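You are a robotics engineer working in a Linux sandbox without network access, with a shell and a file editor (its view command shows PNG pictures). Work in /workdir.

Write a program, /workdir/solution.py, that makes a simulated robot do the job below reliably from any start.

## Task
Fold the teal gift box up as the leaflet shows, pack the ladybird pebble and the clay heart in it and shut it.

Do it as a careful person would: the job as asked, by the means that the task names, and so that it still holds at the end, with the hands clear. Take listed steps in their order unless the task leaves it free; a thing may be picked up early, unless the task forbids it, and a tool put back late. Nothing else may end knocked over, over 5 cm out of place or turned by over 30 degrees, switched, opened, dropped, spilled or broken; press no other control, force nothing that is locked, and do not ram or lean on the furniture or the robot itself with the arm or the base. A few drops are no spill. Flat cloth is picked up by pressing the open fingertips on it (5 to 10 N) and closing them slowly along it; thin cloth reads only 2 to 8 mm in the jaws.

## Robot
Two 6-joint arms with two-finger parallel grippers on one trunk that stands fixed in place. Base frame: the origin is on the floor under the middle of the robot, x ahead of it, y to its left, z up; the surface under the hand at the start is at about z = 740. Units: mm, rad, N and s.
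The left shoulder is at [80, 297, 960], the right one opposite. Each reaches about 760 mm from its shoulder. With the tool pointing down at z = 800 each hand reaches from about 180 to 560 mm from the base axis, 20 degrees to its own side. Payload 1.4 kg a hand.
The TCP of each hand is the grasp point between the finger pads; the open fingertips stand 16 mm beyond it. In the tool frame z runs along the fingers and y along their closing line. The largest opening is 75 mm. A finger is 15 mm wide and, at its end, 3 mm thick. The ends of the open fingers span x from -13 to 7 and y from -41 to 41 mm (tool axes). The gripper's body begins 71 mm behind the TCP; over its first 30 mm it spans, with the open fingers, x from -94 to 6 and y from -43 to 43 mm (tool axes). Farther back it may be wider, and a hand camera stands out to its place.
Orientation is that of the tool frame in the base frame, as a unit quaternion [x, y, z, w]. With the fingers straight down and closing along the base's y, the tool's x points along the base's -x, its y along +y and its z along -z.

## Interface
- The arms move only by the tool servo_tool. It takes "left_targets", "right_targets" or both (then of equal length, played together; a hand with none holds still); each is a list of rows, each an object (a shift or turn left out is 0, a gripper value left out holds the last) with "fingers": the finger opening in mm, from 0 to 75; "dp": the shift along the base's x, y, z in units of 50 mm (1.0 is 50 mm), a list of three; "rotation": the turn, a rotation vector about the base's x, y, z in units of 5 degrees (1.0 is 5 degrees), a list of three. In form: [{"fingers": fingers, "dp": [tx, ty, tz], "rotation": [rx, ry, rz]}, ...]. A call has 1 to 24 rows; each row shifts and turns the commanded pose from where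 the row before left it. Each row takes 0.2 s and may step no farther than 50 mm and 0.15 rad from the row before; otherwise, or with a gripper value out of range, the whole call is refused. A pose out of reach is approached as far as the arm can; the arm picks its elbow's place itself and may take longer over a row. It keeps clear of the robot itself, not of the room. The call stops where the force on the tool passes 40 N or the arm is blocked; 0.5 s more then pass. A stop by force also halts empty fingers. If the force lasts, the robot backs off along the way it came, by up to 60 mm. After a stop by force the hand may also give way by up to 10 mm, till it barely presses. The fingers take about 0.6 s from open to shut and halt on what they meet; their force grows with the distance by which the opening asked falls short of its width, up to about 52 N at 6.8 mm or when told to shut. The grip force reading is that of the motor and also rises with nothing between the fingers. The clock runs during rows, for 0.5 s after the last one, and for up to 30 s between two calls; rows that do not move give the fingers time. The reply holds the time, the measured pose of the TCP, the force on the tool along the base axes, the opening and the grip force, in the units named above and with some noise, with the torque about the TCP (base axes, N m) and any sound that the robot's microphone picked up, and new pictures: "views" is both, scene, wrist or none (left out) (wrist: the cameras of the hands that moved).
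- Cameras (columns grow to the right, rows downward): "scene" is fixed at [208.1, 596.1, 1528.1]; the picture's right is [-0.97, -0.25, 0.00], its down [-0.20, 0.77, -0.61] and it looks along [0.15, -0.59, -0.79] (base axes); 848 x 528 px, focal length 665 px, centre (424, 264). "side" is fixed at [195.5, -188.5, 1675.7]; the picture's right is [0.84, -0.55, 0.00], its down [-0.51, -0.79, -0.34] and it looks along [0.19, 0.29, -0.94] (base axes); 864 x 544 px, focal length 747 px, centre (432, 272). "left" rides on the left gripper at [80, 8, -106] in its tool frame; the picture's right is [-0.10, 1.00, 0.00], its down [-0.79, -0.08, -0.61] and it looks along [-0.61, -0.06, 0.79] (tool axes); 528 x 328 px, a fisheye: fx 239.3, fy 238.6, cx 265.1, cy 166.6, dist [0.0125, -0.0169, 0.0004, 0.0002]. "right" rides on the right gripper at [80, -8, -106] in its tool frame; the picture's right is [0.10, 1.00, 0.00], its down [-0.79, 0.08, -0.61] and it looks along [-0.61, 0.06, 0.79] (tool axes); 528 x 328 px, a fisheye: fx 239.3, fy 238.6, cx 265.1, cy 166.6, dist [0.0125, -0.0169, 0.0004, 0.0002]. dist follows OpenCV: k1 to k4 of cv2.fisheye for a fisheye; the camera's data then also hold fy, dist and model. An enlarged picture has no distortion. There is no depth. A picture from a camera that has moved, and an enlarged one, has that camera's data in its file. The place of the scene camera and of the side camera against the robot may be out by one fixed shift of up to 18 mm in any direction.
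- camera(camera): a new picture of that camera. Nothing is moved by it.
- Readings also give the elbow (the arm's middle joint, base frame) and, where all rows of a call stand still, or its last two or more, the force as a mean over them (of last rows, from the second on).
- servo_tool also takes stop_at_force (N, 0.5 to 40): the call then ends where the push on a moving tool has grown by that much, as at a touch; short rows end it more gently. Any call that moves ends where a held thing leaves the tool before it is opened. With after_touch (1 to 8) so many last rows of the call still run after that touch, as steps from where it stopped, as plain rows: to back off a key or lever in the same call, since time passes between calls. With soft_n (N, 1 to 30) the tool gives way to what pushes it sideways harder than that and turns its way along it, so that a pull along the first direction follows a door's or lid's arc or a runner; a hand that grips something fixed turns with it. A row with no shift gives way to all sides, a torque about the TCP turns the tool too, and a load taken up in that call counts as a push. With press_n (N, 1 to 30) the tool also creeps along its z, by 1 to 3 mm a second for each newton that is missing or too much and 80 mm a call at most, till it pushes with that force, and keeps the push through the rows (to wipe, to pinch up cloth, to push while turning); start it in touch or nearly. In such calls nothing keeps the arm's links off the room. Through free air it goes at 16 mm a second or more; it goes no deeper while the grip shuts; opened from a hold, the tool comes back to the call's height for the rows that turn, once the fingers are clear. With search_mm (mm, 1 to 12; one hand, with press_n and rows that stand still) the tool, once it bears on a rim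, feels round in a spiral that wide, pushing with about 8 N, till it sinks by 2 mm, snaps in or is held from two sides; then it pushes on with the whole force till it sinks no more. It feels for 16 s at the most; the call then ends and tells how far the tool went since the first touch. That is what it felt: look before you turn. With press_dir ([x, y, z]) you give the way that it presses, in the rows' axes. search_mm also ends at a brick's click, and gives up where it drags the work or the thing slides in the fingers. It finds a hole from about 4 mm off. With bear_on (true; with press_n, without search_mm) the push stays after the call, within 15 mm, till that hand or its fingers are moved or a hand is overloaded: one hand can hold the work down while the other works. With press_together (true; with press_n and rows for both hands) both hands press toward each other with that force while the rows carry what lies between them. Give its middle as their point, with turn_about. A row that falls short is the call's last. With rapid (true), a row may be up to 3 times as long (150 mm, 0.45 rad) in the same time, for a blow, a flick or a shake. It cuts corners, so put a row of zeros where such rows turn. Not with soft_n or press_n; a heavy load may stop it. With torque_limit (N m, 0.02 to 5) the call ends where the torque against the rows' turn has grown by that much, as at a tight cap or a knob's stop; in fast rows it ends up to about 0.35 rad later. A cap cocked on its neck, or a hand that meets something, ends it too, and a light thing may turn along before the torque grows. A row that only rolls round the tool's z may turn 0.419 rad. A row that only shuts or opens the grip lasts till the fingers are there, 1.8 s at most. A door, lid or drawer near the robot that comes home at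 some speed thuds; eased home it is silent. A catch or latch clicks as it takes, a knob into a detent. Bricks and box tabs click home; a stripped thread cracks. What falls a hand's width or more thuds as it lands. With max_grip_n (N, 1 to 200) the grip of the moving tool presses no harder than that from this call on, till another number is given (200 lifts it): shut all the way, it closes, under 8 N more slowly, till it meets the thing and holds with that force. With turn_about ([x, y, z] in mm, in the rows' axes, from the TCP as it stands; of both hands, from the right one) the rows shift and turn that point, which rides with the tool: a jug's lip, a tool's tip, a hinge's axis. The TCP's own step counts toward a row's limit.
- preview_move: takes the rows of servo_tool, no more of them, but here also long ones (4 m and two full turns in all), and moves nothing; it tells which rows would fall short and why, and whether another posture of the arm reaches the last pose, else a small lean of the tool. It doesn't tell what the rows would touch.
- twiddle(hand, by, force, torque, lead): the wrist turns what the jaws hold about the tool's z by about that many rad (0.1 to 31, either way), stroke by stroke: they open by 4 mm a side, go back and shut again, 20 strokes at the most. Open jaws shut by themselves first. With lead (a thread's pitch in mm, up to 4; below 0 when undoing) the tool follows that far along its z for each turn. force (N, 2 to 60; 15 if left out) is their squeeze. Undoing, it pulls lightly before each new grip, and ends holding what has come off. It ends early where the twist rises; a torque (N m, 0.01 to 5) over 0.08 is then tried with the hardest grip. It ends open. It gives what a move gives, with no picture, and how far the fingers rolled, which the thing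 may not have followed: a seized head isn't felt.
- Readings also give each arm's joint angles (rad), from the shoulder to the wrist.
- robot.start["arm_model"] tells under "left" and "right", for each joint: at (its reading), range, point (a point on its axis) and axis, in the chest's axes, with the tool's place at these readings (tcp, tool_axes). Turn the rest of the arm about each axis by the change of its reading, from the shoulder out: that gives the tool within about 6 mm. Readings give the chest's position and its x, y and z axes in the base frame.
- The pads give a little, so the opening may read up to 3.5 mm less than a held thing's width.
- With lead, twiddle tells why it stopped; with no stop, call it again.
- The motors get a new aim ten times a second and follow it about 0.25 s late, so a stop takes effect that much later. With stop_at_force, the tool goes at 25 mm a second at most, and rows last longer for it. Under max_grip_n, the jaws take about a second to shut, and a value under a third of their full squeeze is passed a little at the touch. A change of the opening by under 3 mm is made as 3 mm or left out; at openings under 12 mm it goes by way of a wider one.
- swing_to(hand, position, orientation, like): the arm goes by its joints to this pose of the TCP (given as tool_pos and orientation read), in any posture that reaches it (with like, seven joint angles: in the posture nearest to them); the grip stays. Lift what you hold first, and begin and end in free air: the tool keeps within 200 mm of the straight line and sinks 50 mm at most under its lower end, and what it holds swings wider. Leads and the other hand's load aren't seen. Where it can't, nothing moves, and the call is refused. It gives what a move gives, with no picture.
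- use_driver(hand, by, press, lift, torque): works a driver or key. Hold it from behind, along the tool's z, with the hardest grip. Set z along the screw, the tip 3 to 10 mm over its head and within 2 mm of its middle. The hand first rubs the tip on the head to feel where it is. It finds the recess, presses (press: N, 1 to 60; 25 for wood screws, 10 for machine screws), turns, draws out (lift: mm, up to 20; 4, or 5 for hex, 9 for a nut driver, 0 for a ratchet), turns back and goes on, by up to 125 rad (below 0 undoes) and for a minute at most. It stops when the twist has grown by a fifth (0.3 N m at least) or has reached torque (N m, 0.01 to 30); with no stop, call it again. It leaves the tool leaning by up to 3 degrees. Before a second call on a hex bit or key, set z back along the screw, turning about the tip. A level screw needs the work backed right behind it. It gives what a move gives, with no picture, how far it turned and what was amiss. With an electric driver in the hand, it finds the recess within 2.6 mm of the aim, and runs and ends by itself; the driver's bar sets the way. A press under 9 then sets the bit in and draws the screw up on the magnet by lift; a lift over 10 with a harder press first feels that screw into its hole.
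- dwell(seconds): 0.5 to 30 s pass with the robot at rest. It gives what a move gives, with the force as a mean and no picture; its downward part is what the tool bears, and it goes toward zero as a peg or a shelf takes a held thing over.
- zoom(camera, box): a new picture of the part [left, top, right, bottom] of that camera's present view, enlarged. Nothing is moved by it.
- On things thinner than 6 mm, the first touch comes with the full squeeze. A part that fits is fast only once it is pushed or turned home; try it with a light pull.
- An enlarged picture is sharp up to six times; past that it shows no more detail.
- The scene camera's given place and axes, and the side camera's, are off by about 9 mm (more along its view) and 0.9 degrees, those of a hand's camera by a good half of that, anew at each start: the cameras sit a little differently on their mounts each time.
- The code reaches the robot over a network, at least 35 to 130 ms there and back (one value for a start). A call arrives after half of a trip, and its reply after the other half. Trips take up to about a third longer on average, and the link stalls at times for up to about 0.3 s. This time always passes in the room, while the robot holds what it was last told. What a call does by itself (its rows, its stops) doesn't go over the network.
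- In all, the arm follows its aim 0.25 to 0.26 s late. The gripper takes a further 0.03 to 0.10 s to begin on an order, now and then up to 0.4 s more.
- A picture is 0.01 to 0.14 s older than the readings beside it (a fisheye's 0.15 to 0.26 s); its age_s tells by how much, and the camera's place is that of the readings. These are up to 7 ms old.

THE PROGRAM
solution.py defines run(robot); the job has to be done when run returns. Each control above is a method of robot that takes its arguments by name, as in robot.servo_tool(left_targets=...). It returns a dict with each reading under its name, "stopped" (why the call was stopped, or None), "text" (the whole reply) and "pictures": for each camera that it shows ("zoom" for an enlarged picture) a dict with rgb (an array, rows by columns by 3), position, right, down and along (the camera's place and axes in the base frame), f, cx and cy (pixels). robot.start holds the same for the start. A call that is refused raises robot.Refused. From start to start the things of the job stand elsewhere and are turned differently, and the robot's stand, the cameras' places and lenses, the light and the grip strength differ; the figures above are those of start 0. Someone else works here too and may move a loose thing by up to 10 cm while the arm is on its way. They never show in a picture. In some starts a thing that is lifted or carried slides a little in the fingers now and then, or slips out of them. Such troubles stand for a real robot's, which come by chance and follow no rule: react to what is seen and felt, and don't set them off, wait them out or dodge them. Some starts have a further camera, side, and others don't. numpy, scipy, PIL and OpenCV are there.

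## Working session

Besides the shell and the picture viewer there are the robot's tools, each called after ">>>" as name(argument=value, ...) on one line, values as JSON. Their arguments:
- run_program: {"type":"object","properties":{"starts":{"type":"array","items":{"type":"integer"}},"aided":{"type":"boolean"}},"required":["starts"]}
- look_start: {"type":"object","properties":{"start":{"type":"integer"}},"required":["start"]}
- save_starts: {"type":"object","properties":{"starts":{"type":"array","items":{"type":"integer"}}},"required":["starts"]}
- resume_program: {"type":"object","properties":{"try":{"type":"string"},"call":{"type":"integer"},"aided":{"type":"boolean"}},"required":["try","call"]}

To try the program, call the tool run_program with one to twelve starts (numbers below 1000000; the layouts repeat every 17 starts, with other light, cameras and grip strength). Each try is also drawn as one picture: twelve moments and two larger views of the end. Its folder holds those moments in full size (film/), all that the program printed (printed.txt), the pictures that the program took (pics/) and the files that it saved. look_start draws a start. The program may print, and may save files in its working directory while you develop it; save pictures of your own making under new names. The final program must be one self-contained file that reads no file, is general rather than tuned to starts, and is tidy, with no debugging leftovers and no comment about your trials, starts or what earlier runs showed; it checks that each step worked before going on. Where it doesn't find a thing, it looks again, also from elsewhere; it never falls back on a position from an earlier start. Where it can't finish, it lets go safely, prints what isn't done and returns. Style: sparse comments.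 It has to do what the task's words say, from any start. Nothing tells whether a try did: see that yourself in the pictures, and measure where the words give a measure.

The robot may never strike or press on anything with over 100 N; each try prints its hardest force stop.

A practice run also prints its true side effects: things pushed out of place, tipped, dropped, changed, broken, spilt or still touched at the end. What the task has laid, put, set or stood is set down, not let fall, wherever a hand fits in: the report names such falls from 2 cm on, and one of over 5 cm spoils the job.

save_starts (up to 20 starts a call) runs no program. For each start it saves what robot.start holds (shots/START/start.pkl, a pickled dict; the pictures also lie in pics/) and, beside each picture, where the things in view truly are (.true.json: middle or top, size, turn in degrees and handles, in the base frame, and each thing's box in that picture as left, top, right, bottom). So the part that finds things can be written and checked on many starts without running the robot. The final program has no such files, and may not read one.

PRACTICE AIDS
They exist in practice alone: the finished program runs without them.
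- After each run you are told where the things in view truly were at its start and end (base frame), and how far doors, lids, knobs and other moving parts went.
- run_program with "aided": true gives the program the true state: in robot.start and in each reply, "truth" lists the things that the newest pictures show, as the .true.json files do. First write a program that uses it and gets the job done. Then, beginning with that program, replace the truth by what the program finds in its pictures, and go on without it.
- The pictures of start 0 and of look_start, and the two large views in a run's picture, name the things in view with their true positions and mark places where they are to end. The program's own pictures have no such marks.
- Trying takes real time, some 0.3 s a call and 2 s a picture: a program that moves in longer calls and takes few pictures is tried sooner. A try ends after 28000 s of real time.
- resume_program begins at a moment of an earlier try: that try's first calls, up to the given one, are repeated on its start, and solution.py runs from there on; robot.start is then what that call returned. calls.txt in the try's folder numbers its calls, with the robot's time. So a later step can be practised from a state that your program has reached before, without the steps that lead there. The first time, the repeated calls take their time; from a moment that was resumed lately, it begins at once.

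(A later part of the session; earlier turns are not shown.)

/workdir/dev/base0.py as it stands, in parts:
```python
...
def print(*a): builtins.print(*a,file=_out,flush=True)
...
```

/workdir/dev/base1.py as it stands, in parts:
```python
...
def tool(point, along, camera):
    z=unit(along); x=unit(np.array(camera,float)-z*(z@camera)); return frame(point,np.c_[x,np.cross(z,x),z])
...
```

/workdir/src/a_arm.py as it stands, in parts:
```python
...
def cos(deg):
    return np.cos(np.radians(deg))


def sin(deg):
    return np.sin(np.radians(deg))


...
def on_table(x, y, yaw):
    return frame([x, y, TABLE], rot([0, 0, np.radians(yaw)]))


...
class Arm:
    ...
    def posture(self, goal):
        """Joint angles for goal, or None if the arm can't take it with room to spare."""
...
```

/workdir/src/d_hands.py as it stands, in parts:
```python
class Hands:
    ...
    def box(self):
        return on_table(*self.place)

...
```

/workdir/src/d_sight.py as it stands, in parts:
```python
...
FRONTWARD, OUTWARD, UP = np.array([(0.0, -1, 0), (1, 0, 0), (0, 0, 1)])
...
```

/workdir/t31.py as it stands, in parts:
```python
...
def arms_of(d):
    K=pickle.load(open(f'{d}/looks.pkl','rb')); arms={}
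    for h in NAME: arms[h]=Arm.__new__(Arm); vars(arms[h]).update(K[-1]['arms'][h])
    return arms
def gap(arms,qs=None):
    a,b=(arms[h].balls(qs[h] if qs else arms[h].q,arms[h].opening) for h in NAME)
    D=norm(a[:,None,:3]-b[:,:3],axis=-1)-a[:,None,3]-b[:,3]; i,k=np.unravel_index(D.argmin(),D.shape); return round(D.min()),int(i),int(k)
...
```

```bash
cd /workdir; for r in 117 118 119 120; do echo == $r; cut -c1-260 runs/${r}_start36/out.txt | tail -48; done; cat sm.py; cat t31.py
```

```text
== 117
   # 205 prise R p [177.3 -27.8   3.6] err [ 0.9 -2.8 -2.5] F [ 4.9 -0.1 26.6] o 66.6 g 10.4
   # 206 prise R p [175.5 -27.4   7.2] err [-0.7 -2.4 -2.1] F [ 5.1 -0.5 25.6] o 66.4 g 14.9
   # 207 prise R p [173.7 -27.7  10.5] err [-1.9 -2.7 -1.8] F [ 5.3 -0.8 26.2] o 66.1 g 13.6
   # 208 prise R p [171.9 -27.3  13.6] err [-3.  -2.3 -1.6] F [ 6.6 -2.2 28. ] o 65.5 g 11.2
   # 209 prise R p [170.  -27.3  16.3] err [-3.7 -2.3 -1.6] F [ 5.7 -1.9 26.8] o 64.1 g 10.7
   # 210 prise R p [168.6 -27.6  17.5] err [-3.8 -2.6 -2.9] F [ 4.9 -3.8 27.5] o 59.4 g 14.6
   # 211 prise R p [166.4 -27.5  19.5] err [-4.4 -2.5 -3.1] F [ 6.9 -2.1 27.7] o 58.8 g 11.8
217 lift_flap [419.4  -0.2 -89.6] iR=19 | err [ 0.2 -0.1  0.1]  sh 0.88  
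MARK flaps 217 t=375 cpu=20
   # 221 prise R p [ 52.  -75.8   3. ] err [ 2.  -0.5 -2. ] F [ 1.3 -5.5 26. ] o 69.4 g 14.5
   # 222 prise R p [ 51.9 -74.8   6. ] err [ 1.9  0.4 -2. ] F [ 2.  -7.5 25.1] o 69.2 g 13.1
   # 223 prise R p [ 51.7 -73.3   9.1] err [ 1.7  1.6 -1.8] F [ 2.3 -7.3 24.7] o 68.6 g 10.6
   # 224 prise R p [ 51.5 -71.4  11.7] err [ 1.5  2.8 -1.9] F [ 1.3 -7.1 25.7] o 68.0 g 14.0
   # 225 prise R p [ 51.8 -69.5  14.5] err [ 1.7  3.9 -1.7] F [ 2.  -7.2 26.1] o 67.5 g 10.8
231 raise_front [418.4   0.  -89.6]  | err [ 0.3 -0.3  0. ]  sh 0.82  
243 raise_front [419.1   0.  -89.1]  | err [ 1.2 -0.3  0.1]  sh 0.93  
MARK raise_walls 243 t=440 cpu=21
253 turn_ear [419.1  -0.2 -89. ] front=73 back=58 beR=94 | err [ 0.5 -0.8 -0.2] lid=2 sh 0.90  
261 turn_ear [419.   -0.1 -88.9] front=65 feR=100 | err [ 0.4 -1.1 -0.1] lid=2 sh 0.89  
267 turn_ears [419.1   0.  -89.1]  | err [ 0.8 -0.4  0.1]  sh 0.93  
277 turn_ear [418.9  -0.4 -89. ] beL=99 feR=91 beR=89 | err [ 0.2 -0.3  0.1] lid=2 feR=9 beR=4 sh 0.89  BAD
286 turn_ear [418.9  -0.4 -89. ] feL=100 feR=91 beR=89 | err [ 0.2 -0.4  0.1] lid=2 feR=9 beR=4 sh 0.90  BAD
292 turn_ears [418.7  -0.7 -88.8] feR=90 beR=89 | err [ 0.8 -0.4 -0.1] feR=10 sh 0.91  BAD
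MARK turn_ears 292 t=563 cpu=26
302 stand_walls [418.7  -0.7 -88.8] feR=90 | err [ 1.  -0.2 -0.1] iL=3 feR=10 sh 0.92  BAD
308 stand_walls [418.8  -0.5 -88.7] front=92 back=85 beL=97 iL=20 feR=90 | err [ 1.9  0.2 -0.3] lid=2 iL=2 feR=10 sh 0.82  BAD
314 stand_walls [418.7  -0.7 -88.8] iL=20 feR=90 | err [ 1.1 -0.5 -0.1] iL=3 feR=9 sh 0.93  BAD
320 stand_walls [418.9  -0.6 -88.8] front=90 back=91 beL=94 wL=-3 iL=20 feR=90 | err [ 2.3  0.5 -0.2] lid=2 beL=4 wL=3 iL=2 feR=9 sh 0.79  BAD
   # 323 roll R p [72.2 35.2 25.2] err [-1.8  3.2  7.2] F [ 4.  -6.1  4.1] o 26.0 g 2.4
  >> 325 stopped in row 22 (right hand): the held thing left the tool; the commanded pose is now the measured one
   # 326 latch R p [82.4 33.4 10.5] err [ 3.4  1.4 -2.5] F [ 0.   1.9 23.4] o 10.4 g 1.1
  >> 327 heard: click
   # 328 latch R p [81.9 31.4  2.8] err [ -3.5  -0.6 -10.2] F [ 9.8 -4.3 27.8] o 10.9 g 45.1
337 stays_locked [421.9  -1.  -88.3] iL=20 feR=89 oR=90 tR=92 iR=87 | err [ 2.1 -1.   0. ] back=-2 lid=3 iL=3 wR=2 tR=-4 iR=4 sh 0.90  
MARK lockright1 339 t=670 cpu=31
347 lock_side [421.9  -1.9 -88.2] back=90 tR=92 iR=88 | err [ 2.  -0.3  0.3] lid=3 wR=2 tR=-4 iR=3 sh 0.88  
   # 350 roll L p [-71.4  32.6  24. ] err [2.6 0.6 6. ] F [-4.3 -6.1  5.3] o 26.3 g 2.3
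  >> 351 stopped in row 6 (left hand): the held thing left the tool; the commanded pose is now the measured one
  >> 353 heard: click
   # 354 latch L p [-77.6  27.6   6.1] err [-3.8 -4.4 -6.9] F [ 4.5  3.  20.3] o 11.5 g 0.0
365 stays_locked [425.3  -3.1 -89.1] feL=89 beL=89 oL=90 tL=92 iL=87 tR=91 | err [ 2.2  0.6 -0.2] lid=3 beL=-7 tL=-4 iL=4 wR=2 tR=-3 sh 0.91  
MARK lockleft2 367 t=728 cpu=35
375 lock_side [424.9  -3.2 -89.5] beL=89 tL=92 iL=88 tR=91 iR=88 | err [ 1.4 -0.4 -0.1] back=-2 lid=3 beL=-7 tL=-4 iL=3 tR=-3 iR=3 sh 0.89  
   # 377 astride R p [78.6 30.5 18.2] err [-1.6 -1.5  0.2] F [-0.2  0.4  2.4] o 26.0 g 0.0
  >> 379 stopped in row 4 (right hand): the held thing left the tool; the commanded pose is now the measured one
390 stays_locked [425.9  -3.6 -89.5] back=90 tL=91 tR=92 iR=87 | err [ 2.  -0.9  0. ] lid=3 tL=-3 wR=2 tR=-4 iR=4 sh 0.89  
MARK lockright2 392 t=772 cpu=38
MARK lock_sides 392 t=772 cpu=38
== 118
time: 716.3
left_tool_pos: [448.5, 57.5, 775.9]
left_orientation: [-0.001, 0.908, 0.055, 0.416]
left_wrist_force: [-0.5, 2.2, 8.5]
left_moment: [-0.31, 0.27, 0.0]
left_opening: 12.9
left_gripper_force: 5.8
left_joint angles: [0.73, 0.665, 0.0, 2.009, -0.185, 2.187, 0.517]
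left_elbow: [195.8, 178.0, 1168.0]
right_tool_pos: [408.6, -88.3, 796.2]
right_orientation: [-0.018, 0.93, -0.011, 0.368]
right_wrist_force: [-0.6, -1.0, 0.3]
right_moment: [0.03, 0.08, -0.05]
right_opening: 9.0
right_gripper_force: 26.9
right_joint angles: [0.677, 0.445, 0.0, 2.222, -0.154, 2.019, 0.49]
right_elbow: [163.8, -216.1, 1197.9]
left joints allow a turn about the tool's z of: [0.175, -1.571]
chest position: [0.1, 0.0, 960.0]
chest axes: [[1.0, 0.0, 0.0], [0.0, 1.0, 0.0], [0.0, 0.0, 1.0]]
stops so far: 2, the hardest at 41 N
343   a [430.0, -10.0, 742.0] -90.0 0 feL=90 beL=90 oL=90 tL=71 iL=109 tR=92 iR=89
[427.   -6.6 -89.4] front=90 back=89 feL=90 beL=90 oL=90 tL=71 iL=109 feR=89 beR=89 oR=90 tR=92 iR=89
   # 343 a L p [-80.7  31.7  13.5] err [0. 0. 0.] F [-2.2 -0.5  8.5] o 12.9 g 5.8
   # 343 a R p [ 79.6 -12.8  45.3] err [0. 0. 0.] F [ 1.  -0.6  0.3] o 9.0 g 26.9
[[ -0.1  -1.   -0.1 -80.7]
 [ -0.7  -0.    0.7  31.7]
 [ -0.7   0.1  -0.7  13.5]
 [  0.    0.    0.    1. ]]
== 119
None [[-2.58, 3.02], [-1.54, 2.06], [0.03, 3.05], [-1.54, 1.54], [0.03, 3.11], [-2.06, 2.06]]
343   a [430.0, -10.0, 742.0] -90.0 0 lid=-2 feL=90 oL=90 tL=71 iL=109 tR=92 iR=89
  >> 345 stopped in row 9 (left hand): the force on the tool passed its limit at 42 N (the readings are from after the stop); the commanded pose is now the measured one
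   # 347 press R p [ 87.2 -12.9  45.5] err [8.1 2.3 0.3] F [5.3 1.  1.9] o 9.0 g 27.6
   # 348 press R p [ 87.5 -13.5  44.8] err [ 8.4  1.7 -0.5] F [2.5 3.3 2.2] o 9.0 g 27.1
   # 349 press R p [ 87.5 -13.8  44.6] err [ 8.3  1.4 -0.7] F [1.4 5.3 3.8] o 9.0 g 27.2
   # 349 latch L p [-68.7  38.2  15.2] err [8.4 6.2 2.2] F [3.7 2.6 7.4] o 12.3 g 0.6
350   latch [435.0, -20.0, 742.0] -91.0 1 iL=107
   # 352 latch L p [-69.9  28.7   1.1] err [ 13.7  -3.3 -11.9] F [-4.  -3.7 29.3] o 13.4 g 14.9
353   latch [434.0, -21.0, 741.0] -92.0 0 tL=69
  >> 354 stopped in row 9 (left hand): the held thing left the tool; the commanded pose is now the measured one
  >> 355 heard: click
   # 356 latch L p [-67.6  33.4   5.7] err [ 9.6  1.4 -7.3] F [ 7.8  6.4 21.5] o 10.4 g 0.0
357   latch [435.0, -22.0, 742.0] -92.0 0 tL=93 iL=87
362   b [431.0, -16.0, 741.0] -91.0 0 tL=90 iL=89
== 120
time: 720.5
left_tool_pos: [447.3, 56.3, 775.5]
left_orientation: [0.005, 0.908, 0.055, 0.414]
left_wrist_force: [0.2, 0.4, 8.3]
left_moment: [-0.1, 0.29, 0.1]
left_opening: 24.9
left_gripper_force: 0.1
left_joint angles: [0.733, 0.665, 0.0, 2.011, -0.187, 2.183, 0.508]
left_elbow: [195.8, 178.0, 1168.0]
left hand out of reach, approached as far as the arm can: row 1 (row 1: the arm would meet the other arm; short by 24.0 mm and 0.0 rad)
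right_tool_pos: [406.5, -85.2, 795.4]
right_orientation: [-0.023, 0.931, -0.007, 0.364]
right_wrist_force: [-0.4, -2.5, 3.6]
right_moment: [0.1, -0.11, -0.1]
right_opening: 9.0
right_gripper_force: 26.9
right_joint angles: [0.682, 0.447, 0.0, 2.22, -0.15, 2.009, 0.49]
right_elbow: [163.8, -215.1, 1197.9]
left joints allow a turn about the tool's z of: [0.0, -1.571]
chest position: [-0.0, 0.0, 960.0]
chest axes: [[1.0, 0.0, 0.0001], [0.0, 1.0, 0.0], [-0.0001, 0.0, 1.0]]
stops so far: 2, the hardest at 41 N
343   a [429.0, -7.0, 741.0] -90.0 0 lid=-2 feL=89 oL=89 tL=68 iL=102 tR=92 iR=88
   # 343 a L p [-77.   30.7  13.1] err [0. 0. 0.] F [-0.4  0.2  8.3] o 24.9 g 0.1
   # 343 a R p [ 78.2 -16.6  44.4] err [0. 0. 0.] F [ 2.5 -0.5  3.6] o 9.0 g 26.9
# sm.py RUN [pattern]: compact summary
import sys,glob,re
for d in sorted(glob.glob(f'runs/{sys.argv[1]}*'),key=lambda d:int(d.split('start')[1])):
    print('==',d); L=open(d+'/out.txt').read().split('\n'); out=[]; pr=[]
    for l in L:
        m=re.match(r'   # (\d+) prise.* o ([\d.]+) g ([\d.]+)',l)
        if m: pr.append(f'{float(m[2]):.0f}/{float(m[3]):.0f}'); continue
        if l.startswith('   #') or 'left the tool' in l or not l.strip(): continue
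        if pr: l+=' {'+' '.join(pr)+'}'; pr=[]
        l=re.sub(r' (feL|beL|oL|tL|iL|feR|beR|oR|tR|iR)=(8[6-9]|9[0-4]|-?[23])\b','',l); l=re.sub(r'(\d\d)\.\d?(?=[ ,\]])',r'\1',l); l=re.sub(r' +',' ',l).replace(', 741]',']').replace(', 742]',']')
        if l.strip()=='CHEAT': 
            if out: out[-1]+=' CHEAT'
            continue
        out.append(l)
    out=[l for l in out if 'stops so far' not in l and not re.search(r' cal |MARK| carry ',l) or len(sys.argv)>2 and 'MARK' in sys.argv[2] and 'MARK' in l]
    out=[re.sub(r' sh 0\.[6-9]\d| err \[ ?-?[01]\.\d? +-?[01]\.\d? +-?0\.\d? *\]| (lid|wR|wL)=-?2\b|\(the readings.*|; the commanded.*','',l).rstrip(' |') for l in out if len(sys.argv)<3 or re.search(sys.argv[2],l)]
    for l in out[-int(sys.argv[3] if len(sys.argv)>3 else 22):]: print(l[:170])
import sys,re,pickle,glob; sys.path.insert(0,'dev')
from fake import load
globals().update(load())
np.set_printoptions(precision=0,suppress=True)
def arms_of(d):
    K=pickle.load(open(f'{d}/looks.pkl','rb')); arms={}
    for h in NAME: arms[h]=Arm.__new__(Arm); vars(arms[h]).update(K[-1]['arms'][h])
    return arms
def gap(arms,qs=None):
    a,b=(arms[h].balls(qs[h] if qs else arms[h].q,arms[h].opening) for h in NAME)
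    D=norm(a[:,None,:3]-b[:,:3],axis=-1)-a[:,None,3]-b[:,3]; i,k=np.unravel_index(D.argmin(),D.shape); return round(D.min()),int(i),int(k)
if __name__=='__main__':
  arms=arms_of('runs/117_start36')
  for q in ([0.73,0.665,2.009,-0.185,2.187,0.517,0.677,0.445,2.222,-0.154,2.019,0.49],[0.733,0.665,2.011,-0.187,2.183,0.508,0.682,0.447,2.22,-0.15,2.009,0.49]):
    print('fail',gap(arms,{-1:np.array(q[:6]),1:np.array(q[6:])}))
  for h,q6 in ((-1,q[:6]),(1,q[6:])): print(arms[h].balls(np.array(q6),10)[25:].tolist().__repr__()[:0],arms[h].balls(np.array(q6),10)[[25,26,29,30,31,32,33,34],:3].round().tolist())
  for d in sorted(glob.glob('runs/111*')+glob.glob('runs/11[47]*')):
    arms=arms_of(d); out=[]
    for e in pickle.load(open(f'{d}/log.pkl','rb')):
        r=e['r']
        if 'left_tool_pos' not in r: continue
        for a in arms.values(): a.read(r)
        g=gap(arms); t=re.findall(r'(left|right) joints allow.*: (.*)',r['text']); meet='other arm' in r['text']
        out.append((g,e['n'],t,'MEET'*meet))
    out.sort(); print(d[5:],*[f'{o[1]}:{o[0]}{o[2][0][1] if o[2] else ""}{o[3]}' for o in out[:3]],'| meet',[(o[1],o[0]) for o in out if o[3]][:4])
```

```bash
cd /workdir; cut -c1-400 runs/121_start36/out.txt; cat t30.py; cat ed.py; cat lg.py
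```

```text
left hand would fall short: row 11, 12, 13, 14, 15, 16, 17, 18, 19, 20, 21, 22, 23 (row 11: the arm would meet the other arm; short by 3.0 mm and 0.07 rad; another posture of the arm reaches the last pose)
-1 -14 43 43 6 0 ['0.125', '0.275', '0.275']
-1 -14 43 43 0 0 ['0.150', '0.225', '0.225']
-1 -14 43 43 12 0 ['0.225', '0.225', '0.350']
-1 15 43 35 6 0 ['0.200', '0.425', '0.350']
-1 15 25 43 6 0 ['0.075', '0.250', '0.375']
-1 30 25 46 6 0 ['0.100', '0.250', '0.425']
-1 30 43 46 6 0 ['0.125', '0.350', '0.375']
-1 10 43 52 6 0 ['0.175', '0.275', '0.300']
-1 20 35 55 6 0 ['0.175', '0.225', '0.350']
-1 -25 46 35 6 0 ['0.075', '0.325', '0.275']
-1 -20 40 28 6 0 ['0.175', '0.375', '0.275']
-1 -14 43 43 6 0.05 ['0.200', '0.350', '0.325']
1 -14 43 43 6 0 ['0.325', '0.225', '0.275']
1 -14 43 43 0 0 ['0.150', '0.150', '0.225']
1 -14 43 43 12 0 ['every row is in reach', 'every row is in reach', '0.350']
1 15 43 35 6 0 ['0.225', '0.325', '0.275']
1 15 25 43 6 0 ['0.125', '0.350', '0.300']
1 30 25 46 6 0 ['0.125', '0.300', '0.325']
1 30 43 46 6 0 ['0.175', '0.325', '0.300']
1 10 43 52 6 0 ['0.375', '0.225', '0.275']
1 20 35 55 6 0 ['0.425', '0.275', '0.275']
1 -25 46 35 6 0 ['0.300', '0.200', '0.275']
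1 -20 40 28 6 0 ['0.150', '0.275', '0.250']
1 -14 43 43 6 0.05 ['0.375', '0.275', '0.350']
import sys,re,glob
for f in sorted(sum([glob.glob(f'runs/{p}*/out.txt') for p in sys.argv[1:]],[])):
    s='';on=False
    for l in open(f):
        m=re.match(r'   # (\d+) (roll|latch) (.).* F \[.* +([-\d.]+) *\] o',l)
        if m:
            on=True; s+=(f' |{m[3]}' if m[2]=='roll' else f' {float(m[4]):.0f}')
        elif on and 'click' in l: s+=' c'
        elif on and ('passed its limit' in l or 'blocked' in l): s+=' STOP'+''.join(re.findall(r'row (\d+)',l))+'@'+''.join(re.findall(r'at (\d+) N',l))
        elif on and re.match(r'\d+ (lock_side|inspect|recover)',l): on=False; s+=' '+' '.join(re.findall(r' (t[RL]=\d+)',l.split('|')[0]))
    if s: print(f[5:-8],s[:200])
def sub(f,a,b,n=1):
    s=open(f).read(); assert s.count(a)==n or (n==0 and a in s),(s.count(a),a); open(f,'w').write(s.replace(a,b))
def cut(f,a,b,new):
    s=open(f).read(); i=s.index(a); j=s.index(b,i+1) if b else len(s); open(f,'w').write(s[:i]+new+s[j:])
import pickle,sys,numpy as np
np.set_printoptions(precision=1,suppress=True,linewidth=200)
L=pickle.load(open(f'runs/{sys.argv[1]}/log.pkl','rb'))
for e in L:
    r=e['r']
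    if int(sys.argv[2])<=e['n']<=int(sys.argv[3]) and 'left_tool_pos' in r:
        print(e['n'],r['time'],*[f"| {np.array(r[h+'_tool_pos'])} F{np.array(r[h+'_wrist_force'])} o{r[h+'_opening']} g{r[h+'_gripper_force']}" for h in ('left','right')],'STOP' if r['stopped'] else '')
```

```bash
cd /workdir; cat > solution.py <<'EOF'
import numpy as np
def run(robot):
    def go(tag, **kw):
        r = robot.servo_tool(**kw)
        t = [l for l in r["text"].split("\n") if "reach" in l or "stopped" in l]
        print(tag, r["time"], r["left_tool_pos"], r["right_tool_pos"], r["left_opening"], r["right_opening"], r["stopped"], t)
        return r
    row = lambda x=0, y=0, z=0, **k: dict(dp=[x / 50, y / 50, z / 50], **k)
    go("still", right_targets=[row()] * 2, left_targets=[row()] * 2)
    go("toward", left_targets=[row(y=-20)] * 13 + [row(fingers=10)] * 3)
    go("still", left_targets=[row()] * 2)
    go("still", left_targets=[row()] * 2)
    go("back 30", left_targets=[row(y=10)] * 3)
    go("back 30", left_targets=[row(y=10)] * 3)
    go("toward", left_targets=[row(y=-20)] * 6)
    go("right away", right_targets=[row(y=-20)] * 10)
    go("still", left_targets=[row()] * 4)
    go("back 30", left_targets=[row(y=10)] * 3)
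    go("far", right_targets=[row(x=30)] * 18 + [row(fingers=10)] * 3)
    go("still", right_targets=[row()] * 2)
    go("back 30", right_targets=[row(x=-10)] * 3)
    go("back 30", right_targets=[row(x=-10)] * 3)
EOF
```

```text
(no output)
```

>>> run_program(starts=[0])

```text
start 0: the program ran to its end; ended at 19 s after 14 calls; force stops 0; side effects: none; picture: runs/122_start0/film.png
truly, at the start (base frame, mm): teal gift box middle [275.0, 98.0, 741.0], turned -55.0 degrees; ladybird pebble middle [363.0, 325.0, 751.0], turned -64.0 degrees; teal gift box inside top [279.0, 100.0, 743.0], turned -55.0 degrees; clay heart middle [402.0, -165.0, 748.0], turned -148.0 degrees; teal gift box right front ear middle [269.0, -30.0, 741.0], turned to -0.0 degrees (shut 90.0, open 0.0); teal gift box right outer wall middle [340.0, 4.0, 741.0], turned to -0.0 degrees (shut 90.0, open 0.0); teal gift box right wall top middle [360.0, -24.0, 741.0], turned to -0.0 degrees (shut 90.0, open 0.0); teal gift box right inner wall middle [379.0, -51.0, 741.0], turned to -0.0 degrees (shut 90.0, open 0.0); teal gift box front wall middle [210.0, 53.0, 741.0], turned to 0.0 degrees (shut 90.0, open 0.0); teal gift box left back ear middle [282.0, 225.0, 741.0], turned to 0.0 degrees (shut 90.0, open 0.0); teal gift box left lid wing middle [351.0, 265.0, 741.0], turned to 0.0 degrees (shut 90.0, open 0.0); teal gift box right back ear middle [397.0, 59.0, 741.0], turned to 0.0 degrees (shut 90.0, open 0.0); teal gift box left outer wall middle [210.0, 191.0, 741.0], turned to -0.0 degrees (shut 90.0, open 0.0); teal gift box back wall middle [341.0, 143.0, 741.0], turned to -0.0 degrees (shut 90.0, open 0.0); teal gift box lid middle [405.0, 188.0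, 741.0], turned to -0.0 degrees (shut 90.0, open 0.0); teal gift box left wall top middle [191.0, 219.0, 741.0], turned to -0.0 degrees (shut 90.0, open 0.0)
truly, at the end (base frame, mm): teal gift box middle [275.0, 98.0, 741.0], turned -55.0 degrees; ladybird pebble middle [363.0, 325.0, 751.0], turned -64.0 degrees; teal gift box inside top [279.0, 100.0, 743.0], turned -55.0 degrees; clay heart middle [402.0, -165.0, 748.0], turned -148.0 degrees; teal gift box back wall middle [341.0, 143.0, 741.0], turned to -0.0 degrees (shut 90.0, open 0.0); teal gift box left back ear middle [282.0, 225.0, 741.0], turned to 0.0 degrees (shut 90.0, open 0.0); teal gift box left outer wall middle [210.0, 191.0, 741.0], turned to -0.0 degrees (shut 90.0, open 0.0); teal gift box lid middle [405.0, 188.0, 741.0], turned to -0.0 degrees (shut 90.0, open 0.0); teal gift box right back ear middle [397.0, 59.0, 741.0], turned to 0.0 degrees (shut 90.0, open 0.0); teal gift box right inner wall middle [379.0, -51.0, 741.0], turned to -0.0 degrees (shut 90.0, open 0.0); teal gift box front wall middle [210.0, 53.0, 741.0], turned to 0.0 degrees (shut 90.0, open 0.0); teal gift box right outer wall middle [340.0, 4.0, 741.0], turned to -0.0 degrees (shut 90.0, open 0.0); pink two-by-three brick middle [424.0, -435.0, 752.0], turned -88.0 degrees; teal gift box left lid wing middle [351.0, 265.0, 741.0], turned to 0.0 degrees (shut 90.0, open 0.0); teal gift box left wall top middle [191.0, 219.0, 741.0], turned to -0.0 degrees (shut 90.0, open 0.0); teal gift box left front ear middle [154.0, 136.0, 741.0], turned to -0.0 degrees (shut 90.0, open 0.0)
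truly, parts that move: teal gift box right front ear turns from 90 (shut) to 0 (open) degrees: -0 at the start, -0 to -0 on the way, -0 at the end; teal gift box right outer wall turns from 90 (shut) to 0 (open) degrees: -0 at the start, -0 to -0 on the way, -0 at the end; teal gift box right wall top turns from 90 (shut) to 0 (open) degrees: -0 at the start, -0 to -0 on the way, -0 at the end; teal gift box right inner wall turns from 90 (shut) to 0 (open) degrees: -0 at the start, -0 to -0 on the way, -0 at the end; teal gift box front wall turns from 90 (shut) to 0 (open) degrees: 0 at the start, 0 to 0 on the way, 0 at the end; teal gift box left back ear turns from 90 (shut) to 0 (open) degrees: 0 at the start, 0 to 0 on the way, 0 at the end; teal gift box left lid wing turns from 90 (shut) to 0 (open) degrees: 0 at the start, 0 to 0 on the way, 0 at the end; teal gift box right back ear turns from 90 (shut) to 0 (open) degrees: 0 at the start, 0 to 0 on the way, 0 at the end
still 1.0 [305.4, 251.1, 1016.3] [270.0, -28.4, 981.6] 75.0 75.0 None []
toward 3.1 [304.8, 99.0, 1016.8] [270.0, -28.4, 981.6] 75.0 75.0 None ['left hand out of reach, approached as far as the arm can: row 8 (row 8: the arm would meet the other arm; short by 7.0 mm and 0.0 rad)']
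still 4.1 [304.4, 99.2, 1017.0] [270.0, -28.4, 981.6] 75.0 75.0 None []
still 5.0 [304.4, 99.2, 1017.0] [270.0, -28.4, 981.6] 75.0 75.0 None []
back 30 6.2 [305.1, 125.5, 1013.3] [270.0, -28.4, 981.6] 75.0 75.0 None []
back 30 7.3 [304.9, 155.8, 1013.6] [270.0, -28.4, 981.6] 75.0 75.0 None []
toward 8.7 [304.2, 99.0, 1017.0] [270.0, -28.4, 981.6] 75.0 75.0 None ['left hand out of reach, approached as far as the arm can: row 4 (row 4: the arm would meet the other arm; short by 19.0 mm and 0.0 rad)']
right away 11.2 [304.2, 99.0, 1017.0] [271.8, -227.9, 982.1] 75.0 75.0 None []
still 12.6 [304.2, 99.0, 1017.0] [271.9, -227.9, 982.1] 75.0 75.0 None []
back 30 13.7 [304.2, 124.9, 1014.6] [271.9, -227.9, 982.1] 75.0 75.0 None []
far 15.5 [304.2, 125.0, 1014.6] [442.1, -229.2, 982.4] 75.0 75.0 None ['right hand out of reach, approached as far as the arm can: row 6 (row 6: joint 4 at its end (1 is at the shoulder); short by 12.0 mm and 0.0 rad)']
still 16.4 [304.2, 125.0, 1014.6] [442.1, -229.3, 982.4] 75.0 75.0 None []
back 30 17.6 [304.2, 125.0, 1014.6] [410.0, -230.7, 976.6] 75.0 75.0 None []
back 30 18.8 [304.2, 125.0, 1014.6] [379.4, -230.7, 977.2] 75.0 75.0 None []
```

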